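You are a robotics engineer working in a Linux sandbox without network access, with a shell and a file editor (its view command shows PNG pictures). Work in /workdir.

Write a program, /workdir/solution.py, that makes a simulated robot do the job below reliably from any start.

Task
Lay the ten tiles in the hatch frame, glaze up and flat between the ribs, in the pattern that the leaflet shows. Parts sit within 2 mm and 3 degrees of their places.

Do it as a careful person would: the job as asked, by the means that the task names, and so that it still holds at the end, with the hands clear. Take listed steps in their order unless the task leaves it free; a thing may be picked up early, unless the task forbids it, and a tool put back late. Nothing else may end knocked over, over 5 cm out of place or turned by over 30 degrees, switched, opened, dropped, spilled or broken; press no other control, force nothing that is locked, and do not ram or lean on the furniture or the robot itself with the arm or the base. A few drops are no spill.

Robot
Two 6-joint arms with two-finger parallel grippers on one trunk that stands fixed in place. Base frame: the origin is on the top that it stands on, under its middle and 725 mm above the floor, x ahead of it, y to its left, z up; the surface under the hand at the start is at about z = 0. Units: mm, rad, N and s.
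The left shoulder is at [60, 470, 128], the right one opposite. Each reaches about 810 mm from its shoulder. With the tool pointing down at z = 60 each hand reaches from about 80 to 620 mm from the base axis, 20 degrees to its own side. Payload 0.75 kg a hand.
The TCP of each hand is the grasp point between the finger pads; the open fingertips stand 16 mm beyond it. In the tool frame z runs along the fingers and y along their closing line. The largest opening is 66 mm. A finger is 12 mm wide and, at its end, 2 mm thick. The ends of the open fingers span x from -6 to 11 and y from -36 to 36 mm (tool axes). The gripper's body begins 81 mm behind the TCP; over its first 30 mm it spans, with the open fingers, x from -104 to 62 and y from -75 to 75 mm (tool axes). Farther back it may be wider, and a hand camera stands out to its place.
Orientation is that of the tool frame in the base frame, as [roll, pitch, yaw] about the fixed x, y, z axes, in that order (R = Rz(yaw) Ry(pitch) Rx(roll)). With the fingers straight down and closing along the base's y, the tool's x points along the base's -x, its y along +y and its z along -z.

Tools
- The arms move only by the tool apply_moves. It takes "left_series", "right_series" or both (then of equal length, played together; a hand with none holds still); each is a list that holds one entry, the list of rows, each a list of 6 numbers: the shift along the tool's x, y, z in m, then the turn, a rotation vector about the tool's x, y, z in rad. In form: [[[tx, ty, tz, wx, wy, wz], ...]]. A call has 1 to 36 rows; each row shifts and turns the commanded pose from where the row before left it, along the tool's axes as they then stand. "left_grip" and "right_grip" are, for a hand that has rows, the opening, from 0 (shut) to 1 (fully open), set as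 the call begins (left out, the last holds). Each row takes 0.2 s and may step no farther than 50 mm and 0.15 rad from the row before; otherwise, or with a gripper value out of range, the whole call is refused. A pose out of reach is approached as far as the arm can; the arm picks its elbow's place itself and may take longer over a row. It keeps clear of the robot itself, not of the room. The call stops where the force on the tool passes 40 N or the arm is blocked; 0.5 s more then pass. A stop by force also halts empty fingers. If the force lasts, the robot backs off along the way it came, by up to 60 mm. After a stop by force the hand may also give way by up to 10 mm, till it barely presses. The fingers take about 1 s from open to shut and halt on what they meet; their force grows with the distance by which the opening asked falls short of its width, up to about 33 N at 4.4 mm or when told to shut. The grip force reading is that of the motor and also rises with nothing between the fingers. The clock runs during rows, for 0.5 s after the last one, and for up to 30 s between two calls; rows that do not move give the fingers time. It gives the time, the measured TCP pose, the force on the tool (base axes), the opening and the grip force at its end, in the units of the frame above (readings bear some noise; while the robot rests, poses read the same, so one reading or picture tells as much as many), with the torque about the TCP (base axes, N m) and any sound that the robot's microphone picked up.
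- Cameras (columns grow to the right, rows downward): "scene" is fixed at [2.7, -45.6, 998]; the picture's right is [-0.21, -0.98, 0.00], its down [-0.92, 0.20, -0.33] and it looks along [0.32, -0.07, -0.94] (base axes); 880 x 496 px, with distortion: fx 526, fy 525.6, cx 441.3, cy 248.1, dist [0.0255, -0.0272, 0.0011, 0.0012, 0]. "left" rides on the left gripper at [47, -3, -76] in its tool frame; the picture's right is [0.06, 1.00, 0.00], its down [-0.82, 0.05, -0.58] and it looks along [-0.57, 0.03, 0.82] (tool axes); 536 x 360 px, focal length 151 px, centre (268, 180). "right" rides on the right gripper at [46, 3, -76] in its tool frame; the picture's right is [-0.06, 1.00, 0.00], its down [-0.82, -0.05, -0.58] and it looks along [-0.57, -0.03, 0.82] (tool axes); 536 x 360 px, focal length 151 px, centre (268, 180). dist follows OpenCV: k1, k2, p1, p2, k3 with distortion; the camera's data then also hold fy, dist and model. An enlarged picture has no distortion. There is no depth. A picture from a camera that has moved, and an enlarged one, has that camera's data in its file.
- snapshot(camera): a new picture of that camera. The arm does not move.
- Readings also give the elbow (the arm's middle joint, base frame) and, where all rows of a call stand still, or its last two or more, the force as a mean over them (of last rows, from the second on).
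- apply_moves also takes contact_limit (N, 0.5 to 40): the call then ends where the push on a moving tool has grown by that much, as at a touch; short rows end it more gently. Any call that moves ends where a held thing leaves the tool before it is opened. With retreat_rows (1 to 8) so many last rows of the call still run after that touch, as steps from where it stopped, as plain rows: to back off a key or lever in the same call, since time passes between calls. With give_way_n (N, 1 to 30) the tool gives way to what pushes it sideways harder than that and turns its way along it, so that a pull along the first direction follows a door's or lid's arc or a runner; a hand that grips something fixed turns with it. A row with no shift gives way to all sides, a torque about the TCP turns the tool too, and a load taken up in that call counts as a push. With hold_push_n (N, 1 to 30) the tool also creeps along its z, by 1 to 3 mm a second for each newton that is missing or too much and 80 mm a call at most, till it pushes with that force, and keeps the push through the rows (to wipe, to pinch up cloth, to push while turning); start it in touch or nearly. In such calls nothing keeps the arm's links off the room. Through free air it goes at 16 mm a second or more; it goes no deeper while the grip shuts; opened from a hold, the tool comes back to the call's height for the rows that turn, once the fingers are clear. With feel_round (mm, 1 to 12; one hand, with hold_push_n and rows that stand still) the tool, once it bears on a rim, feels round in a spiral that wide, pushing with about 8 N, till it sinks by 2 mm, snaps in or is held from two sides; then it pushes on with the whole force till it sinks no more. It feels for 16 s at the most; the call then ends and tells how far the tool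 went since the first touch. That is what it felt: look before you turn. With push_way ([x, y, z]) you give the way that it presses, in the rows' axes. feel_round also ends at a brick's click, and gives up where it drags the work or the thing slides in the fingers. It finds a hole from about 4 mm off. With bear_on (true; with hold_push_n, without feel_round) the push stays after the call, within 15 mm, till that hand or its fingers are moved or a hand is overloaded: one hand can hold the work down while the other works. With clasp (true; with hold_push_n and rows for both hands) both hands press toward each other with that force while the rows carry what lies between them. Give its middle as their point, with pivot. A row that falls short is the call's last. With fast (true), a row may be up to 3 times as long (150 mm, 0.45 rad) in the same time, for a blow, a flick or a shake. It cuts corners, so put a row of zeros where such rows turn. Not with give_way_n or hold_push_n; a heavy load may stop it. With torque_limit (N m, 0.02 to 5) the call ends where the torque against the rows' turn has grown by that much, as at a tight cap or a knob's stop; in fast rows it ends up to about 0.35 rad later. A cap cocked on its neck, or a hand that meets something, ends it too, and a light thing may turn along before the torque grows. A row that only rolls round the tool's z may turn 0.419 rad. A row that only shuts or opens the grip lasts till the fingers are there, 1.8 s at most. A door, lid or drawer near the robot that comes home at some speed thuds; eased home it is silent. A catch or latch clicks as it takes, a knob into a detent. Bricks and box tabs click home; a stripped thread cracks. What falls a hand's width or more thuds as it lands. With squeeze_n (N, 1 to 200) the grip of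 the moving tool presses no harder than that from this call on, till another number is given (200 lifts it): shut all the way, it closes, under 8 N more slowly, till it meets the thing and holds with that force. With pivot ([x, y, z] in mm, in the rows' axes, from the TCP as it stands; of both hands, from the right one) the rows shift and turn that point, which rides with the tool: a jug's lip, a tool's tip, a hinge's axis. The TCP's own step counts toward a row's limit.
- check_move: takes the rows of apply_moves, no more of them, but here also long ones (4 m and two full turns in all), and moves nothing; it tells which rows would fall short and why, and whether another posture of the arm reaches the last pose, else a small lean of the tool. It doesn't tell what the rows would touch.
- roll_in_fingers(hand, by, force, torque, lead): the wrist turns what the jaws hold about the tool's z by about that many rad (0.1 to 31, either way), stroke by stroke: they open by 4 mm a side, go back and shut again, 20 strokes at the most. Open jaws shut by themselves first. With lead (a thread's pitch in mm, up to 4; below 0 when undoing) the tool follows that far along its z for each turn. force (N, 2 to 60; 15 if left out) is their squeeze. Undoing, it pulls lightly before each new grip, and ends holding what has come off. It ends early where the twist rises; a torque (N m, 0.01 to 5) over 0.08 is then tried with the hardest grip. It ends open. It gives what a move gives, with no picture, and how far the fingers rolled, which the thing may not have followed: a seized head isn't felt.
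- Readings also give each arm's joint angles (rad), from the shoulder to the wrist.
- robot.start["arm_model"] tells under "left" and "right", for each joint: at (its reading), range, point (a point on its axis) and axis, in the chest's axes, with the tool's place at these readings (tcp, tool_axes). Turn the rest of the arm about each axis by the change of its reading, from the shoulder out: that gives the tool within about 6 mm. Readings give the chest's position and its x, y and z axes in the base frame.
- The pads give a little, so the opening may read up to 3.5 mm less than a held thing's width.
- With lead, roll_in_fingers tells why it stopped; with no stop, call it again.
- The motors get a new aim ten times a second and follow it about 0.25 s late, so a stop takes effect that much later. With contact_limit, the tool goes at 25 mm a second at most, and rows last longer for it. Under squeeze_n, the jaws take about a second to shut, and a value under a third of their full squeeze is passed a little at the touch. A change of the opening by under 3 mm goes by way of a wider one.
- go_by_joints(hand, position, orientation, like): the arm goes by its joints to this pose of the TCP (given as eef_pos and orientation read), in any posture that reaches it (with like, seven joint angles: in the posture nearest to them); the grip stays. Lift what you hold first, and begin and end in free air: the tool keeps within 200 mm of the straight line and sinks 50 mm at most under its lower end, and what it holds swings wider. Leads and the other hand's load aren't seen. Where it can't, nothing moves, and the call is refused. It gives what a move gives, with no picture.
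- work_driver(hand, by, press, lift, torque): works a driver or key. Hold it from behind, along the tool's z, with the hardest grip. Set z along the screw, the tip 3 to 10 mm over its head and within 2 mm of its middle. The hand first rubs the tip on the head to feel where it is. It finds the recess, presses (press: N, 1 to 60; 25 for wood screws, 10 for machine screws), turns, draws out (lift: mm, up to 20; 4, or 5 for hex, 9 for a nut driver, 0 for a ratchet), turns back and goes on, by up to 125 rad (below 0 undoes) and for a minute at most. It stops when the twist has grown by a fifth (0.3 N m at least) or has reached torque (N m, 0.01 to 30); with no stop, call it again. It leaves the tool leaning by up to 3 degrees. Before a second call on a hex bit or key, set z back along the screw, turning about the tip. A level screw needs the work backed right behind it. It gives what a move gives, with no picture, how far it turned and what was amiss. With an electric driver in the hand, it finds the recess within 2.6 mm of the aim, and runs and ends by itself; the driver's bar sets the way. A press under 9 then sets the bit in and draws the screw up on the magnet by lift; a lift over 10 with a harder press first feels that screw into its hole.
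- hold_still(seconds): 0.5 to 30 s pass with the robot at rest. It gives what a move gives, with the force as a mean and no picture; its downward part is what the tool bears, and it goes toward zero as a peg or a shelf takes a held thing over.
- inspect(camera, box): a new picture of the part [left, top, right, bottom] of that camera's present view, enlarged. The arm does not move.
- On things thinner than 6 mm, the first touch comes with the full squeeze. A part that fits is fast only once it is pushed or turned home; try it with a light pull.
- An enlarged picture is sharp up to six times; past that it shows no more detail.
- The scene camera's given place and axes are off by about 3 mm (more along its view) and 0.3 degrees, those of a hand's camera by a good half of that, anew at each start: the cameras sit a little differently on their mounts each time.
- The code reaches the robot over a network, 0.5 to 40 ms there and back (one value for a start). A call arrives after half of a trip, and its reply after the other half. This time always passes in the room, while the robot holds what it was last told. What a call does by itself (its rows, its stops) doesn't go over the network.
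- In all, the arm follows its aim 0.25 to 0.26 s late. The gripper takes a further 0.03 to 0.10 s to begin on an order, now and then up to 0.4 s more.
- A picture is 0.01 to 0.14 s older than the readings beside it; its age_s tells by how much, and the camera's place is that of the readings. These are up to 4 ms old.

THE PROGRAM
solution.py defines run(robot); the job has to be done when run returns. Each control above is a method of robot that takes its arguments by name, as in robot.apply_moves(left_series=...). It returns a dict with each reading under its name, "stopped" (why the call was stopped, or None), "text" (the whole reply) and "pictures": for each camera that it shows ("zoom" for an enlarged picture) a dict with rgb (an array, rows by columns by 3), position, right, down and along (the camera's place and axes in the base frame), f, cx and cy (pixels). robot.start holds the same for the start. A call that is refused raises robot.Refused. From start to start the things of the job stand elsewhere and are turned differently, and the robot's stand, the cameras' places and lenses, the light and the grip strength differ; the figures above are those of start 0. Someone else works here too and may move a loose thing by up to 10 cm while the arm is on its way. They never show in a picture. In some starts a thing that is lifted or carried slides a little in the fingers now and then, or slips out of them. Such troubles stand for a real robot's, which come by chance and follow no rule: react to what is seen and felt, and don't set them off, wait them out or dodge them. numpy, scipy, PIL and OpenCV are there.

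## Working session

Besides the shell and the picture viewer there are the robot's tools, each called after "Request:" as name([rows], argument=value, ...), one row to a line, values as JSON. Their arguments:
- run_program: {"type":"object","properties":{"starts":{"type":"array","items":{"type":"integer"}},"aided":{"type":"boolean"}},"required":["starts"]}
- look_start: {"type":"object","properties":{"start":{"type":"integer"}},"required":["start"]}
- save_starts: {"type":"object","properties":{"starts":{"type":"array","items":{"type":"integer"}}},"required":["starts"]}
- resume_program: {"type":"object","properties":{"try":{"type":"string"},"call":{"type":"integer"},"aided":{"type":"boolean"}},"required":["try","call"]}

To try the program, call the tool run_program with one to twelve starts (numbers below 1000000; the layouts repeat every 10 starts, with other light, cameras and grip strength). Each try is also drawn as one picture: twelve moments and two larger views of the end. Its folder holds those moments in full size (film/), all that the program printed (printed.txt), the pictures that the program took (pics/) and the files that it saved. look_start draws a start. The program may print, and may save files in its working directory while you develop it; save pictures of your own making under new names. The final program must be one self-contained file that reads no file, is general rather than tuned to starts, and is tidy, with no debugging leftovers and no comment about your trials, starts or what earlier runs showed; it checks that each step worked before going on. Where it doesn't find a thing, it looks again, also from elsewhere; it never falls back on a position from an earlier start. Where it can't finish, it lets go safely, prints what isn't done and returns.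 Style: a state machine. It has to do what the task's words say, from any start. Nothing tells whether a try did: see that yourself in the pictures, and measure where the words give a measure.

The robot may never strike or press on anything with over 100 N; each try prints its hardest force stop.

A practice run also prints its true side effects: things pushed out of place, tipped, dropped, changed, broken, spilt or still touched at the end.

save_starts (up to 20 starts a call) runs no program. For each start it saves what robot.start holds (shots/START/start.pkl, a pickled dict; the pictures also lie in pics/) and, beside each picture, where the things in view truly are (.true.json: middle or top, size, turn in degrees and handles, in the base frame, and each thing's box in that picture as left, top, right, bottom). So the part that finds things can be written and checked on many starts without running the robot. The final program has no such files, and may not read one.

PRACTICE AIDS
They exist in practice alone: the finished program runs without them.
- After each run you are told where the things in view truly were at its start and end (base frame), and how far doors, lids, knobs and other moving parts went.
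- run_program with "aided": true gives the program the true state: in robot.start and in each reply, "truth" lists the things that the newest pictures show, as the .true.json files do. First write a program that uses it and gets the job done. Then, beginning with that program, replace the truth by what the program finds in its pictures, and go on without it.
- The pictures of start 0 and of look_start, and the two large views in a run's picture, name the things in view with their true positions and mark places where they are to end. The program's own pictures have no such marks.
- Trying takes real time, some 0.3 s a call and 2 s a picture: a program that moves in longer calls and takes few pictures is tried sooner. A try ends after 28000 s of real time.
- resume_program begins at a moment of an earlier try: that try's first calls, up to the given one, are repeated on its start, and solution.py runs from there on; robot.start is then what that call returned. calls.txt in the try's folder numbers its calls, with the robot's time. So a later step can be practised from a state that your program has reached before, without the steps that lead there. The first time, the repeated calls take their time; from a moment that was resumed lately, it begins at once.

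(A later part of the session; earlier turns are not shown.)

Request:
run_program(starts=[70,71,72,73,74,75,76,77,78,79,80,83], aided=true)

```text
start 70: the program ran to its end; ended at 738 s after 491 calls; force stops 0; side effects: none; picture: runs/019_start70/film.png
truly, at the start (base frame, mm): hatch frame middle [294.0, -190.0, 7.0], turned -88.0 degrees; long tile middle [260.0, -356.0, 5.0], turned 5.0 degrees; long tile middle [522.0, 86.0, 5.0], turned -60.0 degrees; long tile middle [469.0, -467.0, 5.0], turned -67.0 degrees; long tile middle [266.0, -13.0, 5.0], turned 25.0 degrees; square tile middle [211.0, -460.0, 5.0], turned -70.0 degrees; square tile middle [287.0, 184.0, 5.0], turned -63.0 degrees; narrow tile middle [351.0, 94.0, 5.0], turned -97.0 degrees; narrow tile middle [375.0, -346.0, 5.0], turned 15.0 degrees; narrow tile middle [181.0, 125.0, 5.0], turned 17.0 degrees; narrow tile middle [380.0, -445.0, 5.0], turned -12.0 degrees; leaflet middle [667.0, -254.0, 133.0], turned -86.0 degrees
truly, at the end (base frame, mm): hatch frame middle [294.0, -190.0, 7.0], turned -88.0 degrees; long tile middle [339.0, -241.0, 13.0], turned -88.0 degrees; long tile middle [231.0, -141.0, 13.0], turned -88.0 degrees; long tile middle [309.0, -112.0, 13.0], turned 2.0 degrees; long tile middle [262.0, -269.0, 13.0], turned -178.0 degrees; square tile middle [284.0, -165.0, 13.0], turned 2.0 degrees; square tile middle [286.0, -216.0, 13.0], turned -88.0 degrees; narrow tile middle [234.0, -205.0, 13.0], turned -178.0 degrees; narrow tile middle [323.0, -164.0, 13.0], turned -88.0 degrees; narrow tile middle [235.0, -231.0, 13.0], turned -178.0 degrees; narrow tile middle [350.0, -162.0, 13.0], turned -89.0 degrees
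set_down was interrupted: stopped in row 6 (left hand): the held thing left the tool; the commanded pose is now the measured one
carry_over was interrupted: stopped in row 5 (right hand): the held thing left the tool; the commanded pose is now the measured one
All ten tiles are laid.

start 71: the program ran to its end; ended at 682 s after 454 calls; force stops 0; side effects: none; picture: runs/019_start71/film.png
truly, at the start (base frame, mm): hatch frame middle [279.0, -131.0, 7.0], turned -94.0 degrees; long tile middle [244.0, -306.0, 5.0], turned -14.0 degrees; long tile middle [521.0, 135.0, 5.0], turned -57.0 degrees; long tile middle [413.0, -519.0, 5.0], turned -69.0 degrees; long tile middle [183.0, 68.0, 5.0], turned -5.0 degrees; square tile middle [320.0, -490.0, 5.0], turned -75.0 degrees; square tile middle [334.0, 123.0, 5.0], turned -95.0 degrees; narrow tile middle [412.0, 84.0, 5.0], turned -52.0 degrees; narrow tile middle [352.0, -360.0, 5.0], turned 25.0 degrees; narrow tile middle [208.0, 192.0, 5.0], turned -1.0 degrees; narrow tile middle [266.0, -559.0, 5.0], turned 33.0 degrees; leaflet middle [623.0, -213.0, 133.0], turned -108.0 degrees
truly, at the end (base frame, mm): hatch frame middle [279.0, -131.0, 7.0], turned -94.0 degrees; long tile middle [319.0, -186.0, 13.0], turned -95.0 degrees; long tile middle [223.0, -75.0, 13.0], turned -94.0 degrees; long tile middle [303.0, -55.0, 13.0], turned -5.0 degrees; long tile middle [238.0, -206.0, 13.0], turned 175.0 degrees; square tile middle [273.0, -105.0, 13.0], turned -5.0 degrees; square tile middle [269.0, -156.0, 13.0], turned -95.0 degrees; narrow tile middle [218.0, -140.0, 13.0], turned -5.0 degrees; narrow tile middle [311.0, -108.0, 13.0], turned 85.0 degrees; narrow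 tile middle [216.0, -166.0, 13.0], turned 176.0 degrees; narrow tile middle [337.0, -110.0, 13.0], turned 85.0 degrees
All ten tiles are laid.

start 72: the program ran to its end; ended at 714 s after 459 calls; force stops 0; side effects: none; picture: runs/019_start72/film.png
truly, at the start (base frame, mm): hatch frame middle [315.0, -111.0, 7.0], turned -101.0 degrees; long tile middle [261.0, -310.0, 5.0], turned 7.0 degrees; long tile middle [447.0, 170.0, 5.0], turned -105.0 degrees; long tile middle [419.0, -491.0, 5.0], turned -76.0 degrees; long tile middle [188.0, 75.0, 5.0], turned -4.0 degrees; square tile middle [316.0, -411.0, 5.0], turned -59.0 degrees; square tile middle [334.0, 177.0, 5.0], turned -126.0 degrees; narrow tile middle [274.0, 81.0, 5.0], turned -87.0 degrees; narrow tile middle [430.0, -349.0, 5.0], turned 20.0 degrees; narrow tile middle [198.0, 226.0, 5.0], turned 16.0 degrees; narrow tile middle [307.0, -578.0, 5.0], turned -16.0 degrees; leaflet middle [658.0, -221.0, 133.0], turned -95.0 degrees
truly, at the end (base frame, mm): hatch frame middle [315.0, -111.0, 7.0], turned -101.0 degrees; long tile middle [348.0, -170.0, 13.0], turned -101.0 degrees; long tile middle [265.0, -49.0, 13.0], turned 79.0 degrees; long tile middle [347.0, -38.0, 13.0], turned -11.0 degrees; long tile middle [266.0, -181.0, 13.0], turned 169.0 degrees; square tile middle [312.0, -85.0, 13.0], turned -11.0 degrees; square tile middle [301.0, -136.0, 13.0], turned 169.0 degrees; narrow tile middle [253.0, -113.0, 13.0], turned -11.0 degrees; narrow tile middle [349.0, -92.0, 13.0], turned 79.0 degrees; narrow tile middle [249.0, -139.0, 13.0], turned 169.0 degrees; narrow tile middle [375.0, -97.0, 13.0], turned 79.0 degrees
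All ten tiles are laid.

start 73: the program ran to its end; ended at 741 s after 482 calls; force stops 0; side effects: none; picture: runs/019_start73/film.png
truly, at the start (base frame, mm): hatch frame middle [289.0, -176.0, 7.0], turned -110.0 degrees; long tile middle [193.0, -386.0, 5.0], turned 12.0 degrees; long tile middle [473.0, 170.0, 5.0], turned -91.0 degrees; long tile middle [409.0, -482.0, 5.0], turned -116.0 degrees; long tile middle [175.0, 59.0, 5.0], turned 7.0 degrees; square tile middle [297.0, -396.0, 5.0], turned -54.0 degrees; square tile middle [383.0, 164.0, 5.0], turned -82.0 degrees; narrow tile middle [351.0, 34.0, 5.0], turned -53.0 degrees; narrow tile middle [472.0, -252.0, 5.0], turned -10.0 degrees; narrow tile middle [388.0, 274.0, 5.0], turned -24.0 degrees; narrow tile middle [373.0, -588.0, 5.0], turned 11.0 degrees; leaflet middle [660.0, -281.0, 133.0], turned -83.0 degrees
truly, at the end (base frame, mm): hatch frame middle [289.0, -176.0, 7.0], turned -110.0 degrees; long tile middle [312.0, -240.0, 13.0], turned -110.0 degrees; long tile middle [249.0, -107.0, 13.0], turned -110.0 degrees; long tile middle [230.0, -237.0, 13.0], turned -20.0 degrees; long tile middle [331.0, -109.0, 13.0], turned -20.0 degrees; square tile middle [290.0, -149.0, 13.0], turned -20.0 degrees; square tile middle [272.0, -197.0, 13.0], turned -20.0 degrees; narrow tile middle [228.0, -167.0, 13.0], turned -20.0 degrees; narrow tile middle [219.0, -192.0, 13.0], turned -20.0 degrees; narrow tile middle [326.0, -162.0, 13.0], turned -110.0 degrees; narrow tile middle [351.0, -171.0, 13.0], turned 70.0 degrees; leaflet middle [660.0, -281.0, 133.0], turned -83.0 degrees
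All ten tiles are laid.

start 74: the program ran to its end; ended at 823 s after 526 calls; force stops 0; side effects: none; picture: runs/019_start74/film.png
truly, at the start (base frame, mm): hatch frame middle [358.0, 73.0, 7.0], turned -124.0 degrees; long tile middle [152.0, -33.0, 5.0], turned -11.0 degrees; long tile middle [478.0, 437.0, 5.0], turned -95.0 degrees; long tile middle [430.0, -255.0, 5.0], turned -85.0 degrees; long tile middle [211.0, 272.0, 5.0], turned -2.0 degrees; square tile middle [278.0, -145.0, 5.0], turned -57.0 degrees; square tile middle [257.0, 432.0, 5.0], turned -95.0 degrees; narrow tile middle [483.0, 329.0, 5.0], turned -96.0 degrees; narrow tile middle [487.0, -107.0, 5.0], turned -31.0 degrees; narrow tile middle [341.0, 505.0, 5.0], turned 8.0 degrees; narrow tile middle [184.0, -248.0, 5.0], turned -22.0 degrees; leaflet middle [680.0, 74.0, 133.0], turned -92.0 degrees
truly, at the end (base frame, mm): hatch frame middle [358.0, 74.0, 7.0], turned -124.0 degrees; long tile middle [364.0, 7.0, 13.0], turned -124.0 degrees; long tile middle [337.0, 151.0, 13.0], turned -124.0 degrees; long tile middle [285.0, 30.0, 13.0], turned -34.0 degrees; long tile middle [416.0, 128.0, 13.0], turned -34.0 degrees; square tile middle [365.0, 100.0, 13.0], turned -123.0 degrees; square tile middle [336.0, 58.0, 13.0], turned 146.0 degrees; narrow tile middle [300.0, 97.0, 13.0], turned 146.0 degrees; narrow tile middle [286.0, 75.0, 13.0], turned 146.0 degrees; narrow tile middle [397.0, 79.0, 13.0], turned -124.0 degrees; narrow tile middle [419.0, 65.0, 13.0], turned -124.0 degrees
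All ten tiles are laid.

start 75: the program ran to its end; ended at 970 s after 602 calls; force stops 0; side effects: none; picture: runs/019_start75/film.png
truly, at the start (base frame, mm): hatch frame middle [305.0, -189.0, 7.0], turned -94.0 degrees; long tile middle [289.0, -378.0, 5.0], turned -5.0 degrees; long tile middle [423.0, 185.0, 5.0], turned -53.0 degrees; long tile middle [467.0, -527.0, 5.0], turned -90.0 degrees; long tile middle [314.0, 40.0, 5.0], turned 28.0 degrees; square tile middle [214.0, -488.0, 5.0], turned -49.0 degrees; square tile middle [291.0, 139.0, 5.0], turned -83.0 degrees; narrow tile middle [459.0, 70.0, 5.0], turned -105.0 degrees; narrow tile middle [489.0, -358.0, 5.0], turned 26.0 degrees; narrow tile middle [290.0, 257.0, 5.0], turned -26.0 degrees; narrow tile middle [283.0, -560.0, 5.0], turned -8.0 degrees; leaflet middle [659.0, -221.0, 133.0], turned -89.0 degrees
truly, at the end (base frame, mm): hatch frame middle [305.0, -189.0, 7.0], turned -94.0 degrees; long tile middle [345.0, -244.0, 13.0], turned -94.0 degrees; long tile middle [249.0, -133.0, 13.0], turned -94.0 degrees; long tile middle [265.0, -264.0, 13.0], turned 176.0 degrees; long tile middle [328.0, -113.0, 13.0], turned -4.0 degrees; square tile middle [299.0, -163.0, 13.0], turned -94.0 degrees; square tile middle [294.0, -214.0, 13.0], turned -94.0 degrees; narrow tile middle [244.0, -197.0, 13.0], turned -4.0 degrees; narrow tile middle [242.0, -223.0, 13.0], turned -4.0 degrees; narrow tile middle [337.0, -165.0, 13.0], turned -94.0 degrees; narrow tile middle [363.0, -168.0, 13.0], turned 86.0 degrees
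grasp was interrupted: a pose was out of reach
All ten tiles are laid.

start 76: the program ran to its end; ended at 697 s after 418 calls; force stops 0; side effects: none; picture: runs/019_start76/film.png
truly, at the start (base frame, mm): hatch frame middle [329.0, 67.0, 7.0], turned -102.0 degrees; long tile middle [284.0, -122.0, 5.0], turned 7.0 degrees; long tile middle [487.0, 330.0, 5.0], turned -74.0 degrees; long tile middle [505.0, -148.0, 5.0], turned -89.0 degrees; long tile middle [137.0, 249.0, 5.0], turned 30.0 degrees; square tile middle [350.0, -223.0, 5.0], turned -84.0 degrees; square tile middle [358.0, 400.0, 5.0], turned -106.0 degrees; narrow tile middle [372.0, 258.0, 5.0], turned -110.0 degrees; narrow tile middle [415.0, -133.0, 5.0], turned -3.0 degrees; narrow tile middle [302.0, 488.0, 5.0], turned 25.0 degrees; narrow tile middle [447.0, -315.0, 5.0], turned -16.0 degrees; leaflet middle [678.0, 19.0, 133.0], turned -88.0 degrees
truly, at the end (base frame, mm): hatch frame middle [329.0, 67.0, 7.0], turned -102.0 degrees; long tile middle [361.0, 7.0, 13.0], turned -102.0 degrees; long tile middle [281.0, 130.0, 13.0], turned 78.0 degrees; long tile middle [279.0, -2.0, 13.0], turned -12.0 degrees; long tile middle [362.0, 140.0, 13.0], turned 168.0 degrees; square tile middle [326.0, 95.0, 13.0], turned -102.0 degrees; square tile middle [316.0, 44.0, 13.0], turned 168.0 degrees; narrow tile middle [390.0, 81.0, 13.0], turned -102.0 degrees; narrow tile middle [262.0, 42.0, 13.0], turned -11.0 degrees; narrow tile middle [364.0, 86.0, 13.0], turned 78.0 degrees; narrow tile middle [267.0, 67.0, 13.0], turned -12.0 degrees
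carry_over was interrupted: stopped in row 11 (right hand): the held thing left the tool; the commanded pose is now the measured one
All ten tiles are laid.

start 77: the program ran to its end; ended at 698 s after 446 calls; force stops 0; side effects: none; picture: runs/019_start77/film.png
truly, at the start (base frame, mm): hatch frame middle [321.0, -71.0, 7.0], turned -87.0 degrees; long tile middle [296.0, -265.0, 5.0], turned 18.0 degrees; long tile middle [474.0, 254.0, 5.0], turned -105.0 degrees; long tile middle [448.0, -390.0, 5.0], turned -105.0 degrees; long tile middle [237.0, 136.0, 5.0], turned 7.0 degrees; square tile middle [255.0, -359.0, 5.0], turned -80.0 degrees; square tile middle [282.0, 220.0, 5.0], turned -99.0 degrees; narrow tile middle [370.0, 171.0, 5.0], turned -85.0 degrees; narrow tile middle [452.0, -236.0, 5.0], turned -17.0 degrees; narrow tile middle [185.0, 254.0, 5.0], turned -35.0 degrees; narrow tile middle [348.0, -392.0, 5.0], turned -23.0 degrees; leaflet middle [661.0, -113.0, 133.0], turned -96.0 degrees
truly, at the end (base frame, mm): hatch frame middle [321.0, -71.0, 7.0], turned -87.0 degrees; long tile middle [367.0, -121.0, 13.0], turned -87.0 degrees; long tile middle [258.0, -23.0, 13.0], turned 93.0 degrees; long tile middle [290.0, -151.0, 13.0], turned 3.0 degrees; long tile middle [333.0, 7.0, 13.0], turned 3.0 degrees; square tile middle [311.0, -46.0, 13.0], turned 3.0 degrees; square tile middle [314.0, -98.0, 13.0], turned -177.0 degrees; narrow tile middle [261.0, -87.0, 13.0], turned 3.0 degrees; narrow tile middle [349.0, -44.0, 13.0], turned -87.0 degrees; narrow tile middle [263.0, -113.0, 13.0], turned 3.0 degrees; narrow tile middle [376.0, -41.0, 13.0], turned -87.0 degrees
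All ten tiles are laid.

start 78: the program ran to its end; ended at 725 s after 460 calls; force stops 0; side effects: none; picture: runs/019_start78/film.png
truly, at the start (base frame, mm): hatch frame middle [351.0, -144.0, 7.0], turned -98.0 degrees; long tile middle [162.0, -330.0, 5.0], turned -2.0 degrees; long tile middle [525.0, 144.0, 5.0], turned -101.0 degrees; long tile middle [488.0, -403.0, 5.0], turned -92.0 degrees; long tile middle [272.0, 32.0, 5.0], turned -1.0 degrees; square tile middle [266.0, -433.0, 5.0], turned -110.0 degrees; square tile middle [422.0, 185.0, 5.0], turned -119.0 degrees; narrow tile middle [460.0, 21.0, 5.0], turned -77.0 degrees; narrow tile middle [402.0, -398.0, 5.0], turned -27.0 degrees; narrow tile middle [281.0, 201.0, 5.0], turned 14.0 degrees; narrow tile middle [370.0, -515.0, 5.0], turned 25.0 degrees; leaflet middle [641.0, -235.0, 133.0], turned -92.0 degrees
truly, at the end (base frame, mm): hatch frame middle [351.0, -144.0, 7.0], turned -98.0 degrees; long tile middle [387.0, -201.0, 13.0], turned 82.0 degrees; long tile middle [298.0, -84.0, 13.0], turned 82.0 degrees; long tile middle [307.0, -217.0, 13.0], turned -8.0 degrees; long tile middle [378.0, -69.0, 13.0], turned -8.0 degrees; square tile middle [346.0, -117.0, 13.0], turned -7.0 degrees; square tile middle [339.0, -168.0, 13.0], turned -7.0 degrees; narrow tile middle [289.0, -149.0, 13.0], turned -7.0 degrees; narrow tile middle [384.0, -122.0, 13.0], turned -98.0 degrees; narrow tile middle [286.0, -175.0, 13.0], turned 173.0 degrees; narrow tile middle [410.0, -125.0, 13.0], turned 82.0 degrees
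All ten tiles are laid.

start 79: the program ran to its end; ended at 1250 s after 711 calls; force stops 0; side effects: none; picture: runs/019_start79/film.png
truly, at the start (base frame, mm): hatch frame middle [335.0, -118.0, 7.0], turned -92.0 degrees; long tile middle [395.0, -291.0, 5.0], turned -2.0 degrees; long tile middle [454.0, 200.0, 5.0], turned -91.0 degrees; long tile middle [394.0, -533.0, 5.0], turned -81.0 degrees; long tile middle [153.0, 52.0, 5.0], turned -13.0 degrees; square tile middle [269.0, -408.0, 5.0], turned -87.0 degrees; square tile middle [177.0, 177.0, 5.0], turned -114.0 degrees; narrow tile middle [318.0, 129.0, 5.0], turned -119.0 degrees; narrow tile middle [421.0, -375.0, 5.0], turned -23.0 degrees; narrow tile middle [354.0, 196.0, 5.0], turned 36.0 degrees; narrow tile middle [296.0, -597.0, 5.0], turned -4.0 degrees; leaflet middle [614.0, -256.0, 133.0], turned -105.0 degrees
truly, at the end (base frame, mm): hatch frame middle [335.0, -118.0, 7.0], turned -92.0 degrees; long tile middle [377.0, -170.0, 13.0], turned 88.0 degrees; long tile middle [276.0, -64.0, 13.0], turned -92.0 degrees; long tile middle [298.0, -194.0, 13.0], turned 178.0 degrees; long tile middle [355.0, -40.0, 13.0], turned -2.0 degrees; square tile middle [328.0, -91.0, 13.0], turned -2.0 degrees; square tile middle [325.0, -143.0, 13.0], turned 179.0 degrees; narrow tile middle [274.0, -129.0, 13.0], turned 178.0 degrees; narrow tile middle [366.0, -92.0, 13.0], turned -92.0 degrees; narrow tile middle [274.0, -155.0, 13.0], turned 178.0 degrees; narrow tile middle [392.0, -93.0, 13.0], turned 88.0 degrees; leaflet middle [614.0, -256.0, 133.0], turned -105.0 degrees
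carry_over was interrupted: stopped in row 17 (right hand): the held thing left the tool; the commanded pose is now the measured one
set_back was interrupted: stopped in row 3 (right hand): the held thing left the tool; the commanded pose is now the measured one
set_down was interrupted: stopped in row 6 (right hand): the held thing left the tool; the commanded pose is now the measured one
carry_over was interrupted: stopped in row 11 (right hand): the held thing left the tool; the commanded pose is now the measured one
carry_over was interrupted: stopped in row 5 (right hand): the held thing left the tool; the commanded pose is now the measured one
All ten tiles are laid.

start 80: the program ran to its end; ended at 748 s after 507 calls; force stops 0; side effects: none; picture: runs/019_start80/film.png
truly, at the start (base frame, mm): hatch frame middle [294.0, -190.0, 7.0], turned -88.0 degrees; long tile middle [260.0, -356.0, 5.0], turned 5.0 degrees; long tile middle [522.0, 86.0, 5.0], turned -60.0 degrees; long tile middle [469.0, -467.0, 5.0], turned -67.0 degrees; long tile middle [266.0, -13.0, 5.0], turned 25.0 degrees; square tile middle [211.0, -460.0, 5.0], turned -70.0 degrees; square tile middle [287.0, 184.0, 5.0], turned -63.0 degrees; narrow tile middle [351.0, 94.0, 5.0], turned -97.0 degrees; narrow tile middle [375.0, -346.0, 5.0], turned 15.0 degrees; narrow tile middle [181.0, 125.0, 5.0], turned 17.0 degrees; narrow tile middle [380.0, -445.0, 5.0], turned -12.0 degrees; leaflet middle [667.0, -254.0, 133.0], turned -86.0 degrees
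truly, at the end (base frame, mm): hatch frame middle [294.0, -192.0, 7.0], turned -88.0 degrees; long tile middle [339.0, -242.0, 13.0], turned -89.0 degrees; long tile middle [232.0, -141.0, 13.0], turned 92.0 degrees; long tile middle [261.0, -271.0, 13.0], turned -178.0 degrees; long tile middle [309.0, -113.0, 13.0], turned 1.0 degrees; square tile middle [284.0, -167.0, 13.0], turned 2.0 degrees; square tile middle [285.0, -218.0, 13.0], turned -88.0 degrees; narrow tile middle [234.0, -207.0, 13.0], turned 1.0 degrees; narrow tile middle [323.0, -166.0, 13.0], turned -88.0 degrees; narrow tile middle [234.0, -232.0, 13.0], turned -178.0 degrees; narrow tile middle [350.0, -164.0, 13.0], turned -89.0 degrees
All ten tiles are laid.

start 83: the program ran to its end; ended at 681 s after 467 calls; force stops 0; side effects: none; picture: runs/019_start83/film.png
truly, at the start (base frame, mm): hatch frame middle [289.0, -176.0, 7.0], turned -110.0 degrees; long tile middle [193.0, -386.0, 5.0], turned 12.0 degrees; long tile middle [473.0, 170.0, 5.0], turned -91.0 degrees; long tile middle [409.0, -482.0, 5.0], turned -116.0 degrees; long tile middle [175.0, 59.0, 5.0], turned 7.0 degrees; square tile middle [297.0, -396.0, 5.0], turned -54.0 degrees; square tile middle [383.0, 164.0, 5.0], turned -82.0 degrees; narrow tile middle [351.0, 34.0, 5.0], turned -53.0 degrees; narrow tile middle [472.0, -252.0, 5.0], turned -10.0 degrees; narrow tile middle [388.0, 274.0, 5.0], turned -24.0 degrees; narrow tile middle [373.0, -588.0, 5.0], turned 11.0 degrees; leaflet middle [660.0, -281.0, 133.0], turned -83.0 degrees
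truly, at the end (base frame, mm): hatch frame middle [289.0, -176.0, 7.0], turned -110.0 degrees; long tile middle [312.0, -239.0, 13.0], turned -110.0 degrees; long tile middle [249.0, -107.0, 13.0], turned -110.0 degrees; long tile middle [230.0, -237.0, 13.0], turned -20.0 degrees; long tile middle [332.0, -108.0, 13.0], turned -20.0 degrees; square tile middle [290.0, -149.0, 13.0], turned -21.0 degrees; square tile middle [272.0, -198.0, 13.0], turned -20.0 degrees; narrow tile middle [227.0, -168.0, 13.0], turned 160.0 degrees; narrow tile middle [219.0, -192.0, 13.0], turned -20.0 degrees; narrow tile middle [326.0, -162.0, 13.0], turned -110.0 degrees; narrow tile middle [351.0, -171.0, 13.0], turned 70.0 degrees; leaflet middle [660.0, -281.0, 133.0], turned -83.0 degrees
carry_over was interrupted: stopped in row 13 (right hand): the held thing left the tool; the commanded pose is now the measured one
All ten tiles are laid.
```

```bash
cd /workdir/dev; python3 story.py $(cd ../runs; ls -d 019*); grep -E "EXCEPTION" ../runs/019*/log.txt | head
```

```text
== 019_start70 survey@0
11 34s yellow(26,0): Al g down STOP@22:slip recover@22 seek_tile@25 Al g down Ar g c lay(4) [0.2/-0.1]
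74 132s blue(-26,0): Ar g c lay(2) [0.2/-0.1]
100 164s black(-26,65): Ar49 g c lay blocked@116(3) [1.3/2.0 RIDE8/21?] rub [1.1/1.5]
133 212s red(-26,39): Ar49 g c lay(4) [0.4/0.6]
163 255s red(39,-52): Al49 g down Ar23 g c lay(3) [0.2/0.5]
214 334s black(13,-52): Al23 g down Ar49 g c lay(3) [1.6/4.0?] rub [0.9/1.8]
267 413s teal(52,52): Ar g c lay(3) [0.1/0.6]
292 449s teal(-52,-52): Al g blocked@306 Al g down Ar g c lay(4) [0.9/0.7]
356 544s cream(-78,26): Ar g c STOP@368:slip recover@368 seek_tile@370 Ar g c lay recover@385 set_back@388 c lay(2) [0.7/-0.0]
402 608s cream(78,-26): Ar Ar(6) g c lay(3) [0.5/0.2]
430 650s review@430 yelr [0.5/0.1] blur [0.3/-0.1] blar [n1 1.0/2.0] redr [0.8/0.3] redr [0.2/0.7] blar [1.7/2.4] tear [0.5/0.2] tear [1.1/0.3] crer [0.3/0.3] crer [0.2/0.1]
490 732s review@490
 491 738 real 1068 cpu 84
== 019_start71 survey@0
11 31s yellow(26,0): Al g down Ar g c lay(3) [0.2/-0.2]
57 95s blue(-26,0): Ar g c lay(3) [0.3/-0.1]
83 127s black(-26,65): Ar49 g c lay(2) [0.9/1.6?] rub [1.1/1.7]
113 171s red(-26,39): Ar49 g c lay(3) [0.3/0.5]
140 210s red(39,-52): Al49 g down Ar23 g c lay(4) [0.8/0.4]
199 296s black(13,-52): Al49 g down Ar49 g c lay(3) [0.6/1.7?] rub [0.8/1.0]
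254 377s teal(52,52): Ar g c lay(4) [0.5/0.6]
280 414s teal(-52,-52): Al g c lay(4) [0.6/0.4]
311 473s cream(-78,26): Ar g c lay(2) [0.3/0.1]
334 502s cream(78,-26): Ar g c lay(4) [0.6/0.1]
366 548s review@366 yelr [0.3/0.1] blur [0.5/0.1] blar [0.9/0.7] redr [0.7/0.3] redr [0.8/0.5] blar [1.6/3.6?] rub [1.4/3.4?] rub [1.5/3.4?] rub [0.6/2.0] tear [0.4/-0.4] tear [0.5/-0.0] crer [0.1/0.5] crer [0.7/0.1]
453 676s review@453
 454 682 real 1048 cpu 78
== 019_start72 survey@0
23 84s yellow(26,0): Al g down Ar g c lay(3) [0.7/-0.2]
66 145s blue(-26,0): Ar g c lay(4) [0.5/-0.1]
96 179s black(-26,65): Ar23 g c lay(2) [0.6/0.3]
117 208s red(-26,39): Ar49 g c lay(2) [0.2/0.4]
140 249s red(39,-52): Al49 g down Ar23 g c lay(3) [0.8/-0.0]
184 320s black(13,-52): Al23 g down Ar49 g c lay(2) [1.0/1.8?] rub [0.4/2.0]
231 392s teal(52,52): Ar g c lay(4) [0.1/1.1?] rub [0.6/0.7]
276 454s teal(-52,-52): Al g c lay(4) [0.8/0.4]
314 510s cream(-78,26): Ar g c lay(2) [0.2/-0.0]
337 540s cream(78,-26): Ar g c lay(4) [0.9/2.6 RIDE1/20?] rub [0.6/0.5]
380 601s review@380 yelr [0.6/0.2] blur [0.6/0.0] blar [0.9/0.5] redr [0.9/0.1] redr [0.6/0.0] blar [2.1/3.6?] rub [2.0/3.7?] rub [0.3/1.9] tear [0.6/-0.5] tear [1.2/0.4] crer [0.6/-0.2] crer [0.8/0.0]
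458 710s review@458
 459 714 real 1017 cpu 69
== 019_start73 survey@0
23 83s yellow(26,0): Al g down Ar g c lay(4) [0.3/-0.0]
71 151s blue(-26,0): Ar g c lay(3) [0.6/-0.1]
95 180s black(-26,65): Ar49 g c lay(3) [0.4/-0.1]
125 223s red(-26,39): Al49 g down Ar49 g Ar49 Ar49 g blocked@159 c lay(2) [0.5/0.5]
174 311s red(39,-52): Ar23 g c lay(4) [0.2/0.2]
200 346s black(13,-52): Ar49 g c lay(4) [0.8/3.8?] rub [0.9/0.6]
238 397s teal(52,52): Ar g c lay(5) [1.9/3.3 RIDE2/21?] rub [1.0/1.0]
278 456s teal(-52,-52): Al g down Ar g c lay(2) [0.3/0.4]
323 524s cream(-78,26): Ar g c lay(4) [0.4/0.1]
361 566s cream(78,-26): Ar g c lay(3) [1.0/2.5 RIDE1/21?] rub [0.6/0.3]
394 615s review@394 yelr [0.4/0.0] blur [0.5/-0.2] blar [2.7/2.5?] rub [3.1/1.8?] rub [0.3/1.0] redr [0.7/0.1] redr [0.3/0.4] blar [2.6/5.4?] rub [n1 0.6/1.8] tear [0.4/0.3] tear [0.6/0.4] crer [0.2/0.5] crer [0.9/0.1]
481 736s review@481
 482 741 real 1100 cpu 74
== 019_start74 survey@0
13 40s yellow(26,0): Al g c lay(2) [0.2/-0.2]
35 78s blue(-26,0): Ar g down Al g c lay(3) [0.4/-0.4]
82 156s black(-26,65): Ar49 g down Al23 g c lay(2) [0.4/0.4]
125 220s red(-26,39): Al49 g c lay(3) [0.6/0.6]
157 281s red(39,-52): Ar23 g down Al23 g c lay(2) [0.3/0.5]
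200 349s black(13,-52): Al23 g c lay recover@218 down Al49 g c lay(4) recover@260 set_back@263 c lay(2) recover@272 set_back@275 c lay(7) [0.9/1.4]
306 480s teal(52,52): Al g c lay(4) [0.5/-0.5]
340 530s teal(-52,-52): Al g c lay(5) [0.8/0.3]
373 570s cream(-78,26): Al g c lay(4) [1.4/0.7?] rub [0.4/0.2]
411 631s cream(78,-26): Ar g c lay(4) [0.4/0.3]
444 677s review@444 yell [0.4/-0.0] blul [0.5/-0.1] blal [0.7/1.2] redl [0.4/0.5] redl [1.2/0.8] blal [0.5/2.7?] rub [0.5/2.7?] rub [0.7/1.4] teal [0.5/-0.2] teal [0.3/0.5] crel [0.4/0.2] crel [0.7/0.2]
525 816s review@525
 526 823 real 1170 cpu 74
== 019_start75 survey@0
26 96s yellow(26,0): Al g down Ar g c lay(3) [0.5/-0.2]
69 161s blue(-26,0): Ar g recover@72 survey@75 Ar g down Ar g c lay(3) [0.1/-0.1]
141 293s black(-26,65): Ar49 g c lay(4) [0.7/1.3]
175 346s red(-26,39): Al23 g down Ar49 g c lay(4) [0.6/0.4]
222 411s red(39,-52): Ar49 g c lay(4) [0.2/0.4]
253 454s black(13,-52): Al23 g down Ar49 g c lay(3) [0.7/1.4]
304 527s teal(52,52): Ar g c lay(2) [1.4/2.5?] rub [1.3/2.6?] rub [1.2/1.9]
349 597s teal(-52,-52): Al g down Ar g c lay(4) [0.7/0.0]
395 664s cream(-78,26): Ar g c lay(4) [0.6/0.3]
428 703s cream(78,-26): Ar g c lay(4) [0.6/3.2 RIDE2/21?] rub [0.5/0.3]
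473 775s review@473 yelr [0.5/0.1] blur [0.4/0.1] blar [n1 3.0/2.1?] redr [1.0/0.4] redr [0.3/0.6] blar [2.5/4.5?] rub [n1 1.6/5.8?] tear [0.9/-1.0] tear [0.8/0.4] crer [0.2/0.4] crer [0.5/0.5]
548 875s black(-26,65): Ar23(3) rub blocked@554 [1.2/0.7]
562 897s black(13,-52): Ar49(3) rub [1.0/5.1?] rub [1.5/3.8?] rub [1.3/3.6?] rub [1.0/1.7]
601 966s review@601
 602 970 real 1360 cpu 97
== 019_start76 survey@0
10 30s yellow(26,0): Al g c lay(2) [0.5/-0.4]
32 68s blue(-26,0): Ar g down Al g c lay(3) [0.5/-0.0]
76 133s black(-26,65): Al23 g c lay(4) [0.5/0.1]
109 172s red(-26,39): Al49 g c lay(3) [0.3/0.8]
134 211s red(39,-52): Ar23 g c lay(4) [0.9/0.1]
165 249s black(13,-52): Ar49 g c STOP@176:slip recover@176 seek_tile@178 Ar49 g c lay(3) [0.8/2.3?] rub [0.7/2.6?] rub [0.7/1.8]
223 348s teal(52,52): Ar g c lay(4) [0.7/0.4]
258 416s teal(-52,-52): Al g c lay(4) [1.3/2.5 RIDE1/20?] rub [0.6/0.4]
297 473s cream(-78,26): Al g c lay(2) [0.2/-0.1]
319 512s cream(78,-26): Ar g c lay(3) [0.9/0.2]
341 543s review@341 yell [0.6/0.1] blul [0.4/-0.1] blal [0.4/0.9] redl [0.4/0.7] redl [0.6/0.7] blal [1.9/6.0?] rub [1.3/0.3] tear [0.6/1.3] teal [0.6/0.3] crel [0.2/-0.1] crer [0.8/0.3]
417 690s review@417
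 418 697 real 1019 cpu 74
== 019_start77 survey@0
11 35s yellow(26,0): Al g down Ar g c lay(3) [0.2/-0.2]
58 102s blue(-26,0): Ar g c lay(3) [0.4/-0.1]
83 135s black(-26,65): Ar49 g c lay(4) [0.6/0.1]
114 172s red(-26,39): Ar49 g c lay(3) [0.5/0.6]
144 212s red(39,-52): Al23 g down Ar23 g c lay(3) [1.7/3.2 RIDE3/21?] rub [0.3/0.2]
198 299s black(13,-52): Al23 g down Ar49 g c lay(3) [n1 0.8/2.3?] Ar49(3) rub [0.3/1.5]
256 386s teal(52,52): Ar g c lay(3) [0.8/-0.0]
286 436s teal(-52,-52): Al g c lay(4) [0.2/0.6]
320 493s cream(-78,26): Al g c lay(4) [0.3/-0.0]
348 538s cream(78,-26): Ar g c lay(4) [0.7/-0.2]
373 575s review@373 yelr [0.3/0.0] blur [0.3/-0.5] blar [0.4/1.7] redr [0.5/0.3] redr [0.7/0.3] blar [0.7/3.1?] rub [0.8/1.4] tear [0.8/-0.5] tear [0.7/0.2] crel [0.2/-0.0] crer [0.6/-0.0]
445 693s review@445
 446 698 real 1020 cpu 76
== 019_start78 survey@0
23 83s yellow(26,0): Al g down Ar g Ar Ar g c lay(3) [0.3/-0.2]
74 161s blue(-26,0): Ar g c lay(2) [0.6/-0.0]
95 194s black(-26,65): Ar23 g c lay(3) [0.4/0.2]
125 231s red(-26,39): Ar49 g c lay(4) [0.8/0.2]
151 274s red(39,-52): Al49 g down Ar23 g c lay(3) [0.5/0.4]
199 351s black(13,-52): Al23 g down Ar49 g c lay(4) [0.3/1.3]
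245 417s teal(52,52): Ar g down Ar g c lay(5) [0.3/0.6]
301 501s teal(-52,-52): Al g down Ar g c lay(3) [0.6/0.2]
353 578s cream(-78,26): Ar g c lay(3) [0.3/-0.6]
377 606s cream(78,-26): Ar g c lay(2) [0.2/0.0]
399 636s review@399 yelr [0.5/0.3] blur [0.5/0.0] blar [0.5/0.8] redr [1.1/0.2] redr [0.5/0.9] blar [0.5/1.6] tear [0.3/-0.5] tear [0.4/-0.1] crer [0.3/0.4] crer [0.2/0.3]
459 719s review@459
 460 725 real 1023 cpu 74
== 019_start79 survey@0
23 84s yellow(26,0): Al g down Ar g c lay(4) [0.3/-0.1]
75 157s blue(-26,0): Ar g c lay(3) [0.7/0.1]
104 193s black(-26,65): Ar23 g c lay(2) [1.0/0.5]
127 225s red(-26,39): Ar49 g c lay(2) [0.5/0.6]
149 259s red(39,-52): Al49 g down Ar23 g c lay(2) [0.5/0.5]
189 331s black(13,-52): Al49 g down Ar49 g c lay(4) [1.9/5.3?] rub [0.7/1.8]
241 408s teal(52,52): Ar g c lay(2) [0.4/-0.1]
265 463s teal(-52,-52): Al Al g down Ar g c lay(3) [0.4/1.0?] rub [0.6/1.1]
320 543s cream(-78,26): Ar g c STOP@331:slip recover@331 seek_tile@334 Ar g c seek_frame@351 set_back@353 c lay set_back@357 c lay set_back@362 STOP@363:slip recover@363 seek_tile@365 Ar Ar(6) g c seek_frame@382 set_back@384 c lay set_back@388 c lay set_back@393 down yelr [0.4/-0.1] blur [n0 0.0/0.0?] blar [n0 0.0/0.0?] redr [n0 0.0/0.0?] redr [n1 0.4/-0.4?] blar [n1 1.8/3.9?] tear [n1 1.3/1.0?] tear [1.3/0.9]
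451 800s blue(-26,0): Ar seek_tile@453 Ar seek_tile@458 Ar Ar g down STOP@474:slip recover@474 seek_tile@477 Ar(5) rub [0.6/-0.1]
492 894s black(-26,65): Ar49(3) rub [0.4/1.1]
504 920s red(-26,39): Ar49(3) rub [0.4/0.5]
516 944s red(39,-52): Ar23(3) rub [0.5/0.5]
528 964s black(13,-52): Ar49(3) rub [0.4/1.8]
540 984s teal(52,52): Ar(3) rub [0.5/-0.1]
552 1005s cream(-78,26): Ar g c STOP@566:slip recover@566 seek_tile@569 Ar g c STOP@582:slip recover@582 seek_tile@584 Ar Ar(6) g c lay(3) [0.6/2.0?] rub [0.9/-0.1]
626 1128s cream(78,-26): Ar g c lay(3) [0.6/0.2]
650 1164s review@650 yelr [0.5/-0.0] blur [0.6/-0.1] blar [0.7/1.1] redr [0.2/0.2] redr [0.2/0.5] blar [1.2/2.2] tear [0.9/0.1] tear [0.4/0.1] crer [0.2/0.2] crer [0.7/0.2]
710 1246s review@710
 711 1250 real 1815 cpu 169
== 019_start80 survey@0
11 33s yellow(26,0): Al g down Ar g c lay(4) [0.3/-0.1]
67 106s blue(-26,0): Ar g c lay(3) [0.3/-0.1]
95 140s black(-26,65): Ar49 g c lay(2) [0.3/0.8]
118 170s red(-26,39): Ar49 g c lay(3) [0.5/0.5]
142 207s red(39,-52): Al49 g blocked@150 down Ar23 g c lay(4) [0.3/0.6]
194 288s black(13,-52): Al23 g down Ar49 g c lay(3) [0.6/1.8?] rub [1.7/3.9?] rub [1.5/4.6?] rub [1.1/4.9?] rub [1.3/4.5?] rub [0.9/2.6]
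285 432s teal(52,52): Ar g c lay(3) [0.5/0.9]
312 469s teal(-52,-52): Al g down Ar g c lay(4) [0.6/0.5]
366 547s cream(-78,26): Ar g c lay(3) [0.8/0.1]
393 576s cream(78,-26): Ar g c lay(4) [0.3/-0.1]
418 620s review@418 yelr [0.6/0.0] blur [0.6/0.1] blar [n1 0.2/0.9?] redr [0.4/0.6] redr [0.6/0.6] blar [2.7/2.4?] rub [0.9/1.6] tear [0.6/-0.2] tear [0.9/-0.2] crer [0.6/0.3] crer [0.5/0.2]
494 717s black(-26,65): Ar49(3) rub [0.7/1.2]
506 744s review@506
 507 748 real 1130 cpu 89
== 019_start83 survey@0
11 34s yellow(26,0): Al g down Ar g c lay(4) [0.4/-0.2]
65 107s blue(-26,0): Ar g c lay(4) [0.3/-0.2]
97 142s black(-26,65): Ar49 g c lay(5) [0.7/-0.1]
135 193s red(-26,39): Al49 g down Ar49 g c lay(2) [0.7/0.4]
177 259s red(39,-52): Ar23 g c lay(3) [0.3/0.4]
202 293s black(13,-52): Ar49 g blocked@214 Ar23 g blocked@223 Ar23 g c lay(2) [0.4/1.3]
250 362s teal(52,52): Ar g c STOP@260:slip recover@260 seek_tile@262 Ar g c lay(4) [0.7/1.7?] rub [1.1/0.9]
308 460s teal(-52,-52): Al g down Ar g c lay(3) [1.0/-0.0]
354 527s cream(-78,26): Ar g c lay(2) [1.5/3.1 RIDE2/21?] rub [0.7/0.3]
384 569s cream(78,-26): Ar g c lay(3) [0.5/0.1]
406 602s review@406 yelr [0.3/0.0] blur [0.5/-0.0] blar [0.8/1.8] redr [1.1/0.0] redr [0.4/0.5] blar [0.5/1.1] tear [0.6/-0.4] tear [0.7/-0.2] crer [0.8/0.4] crer [0.8/0.5]
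466 675s review@466
 467 681 real 1015 cpu 72
```

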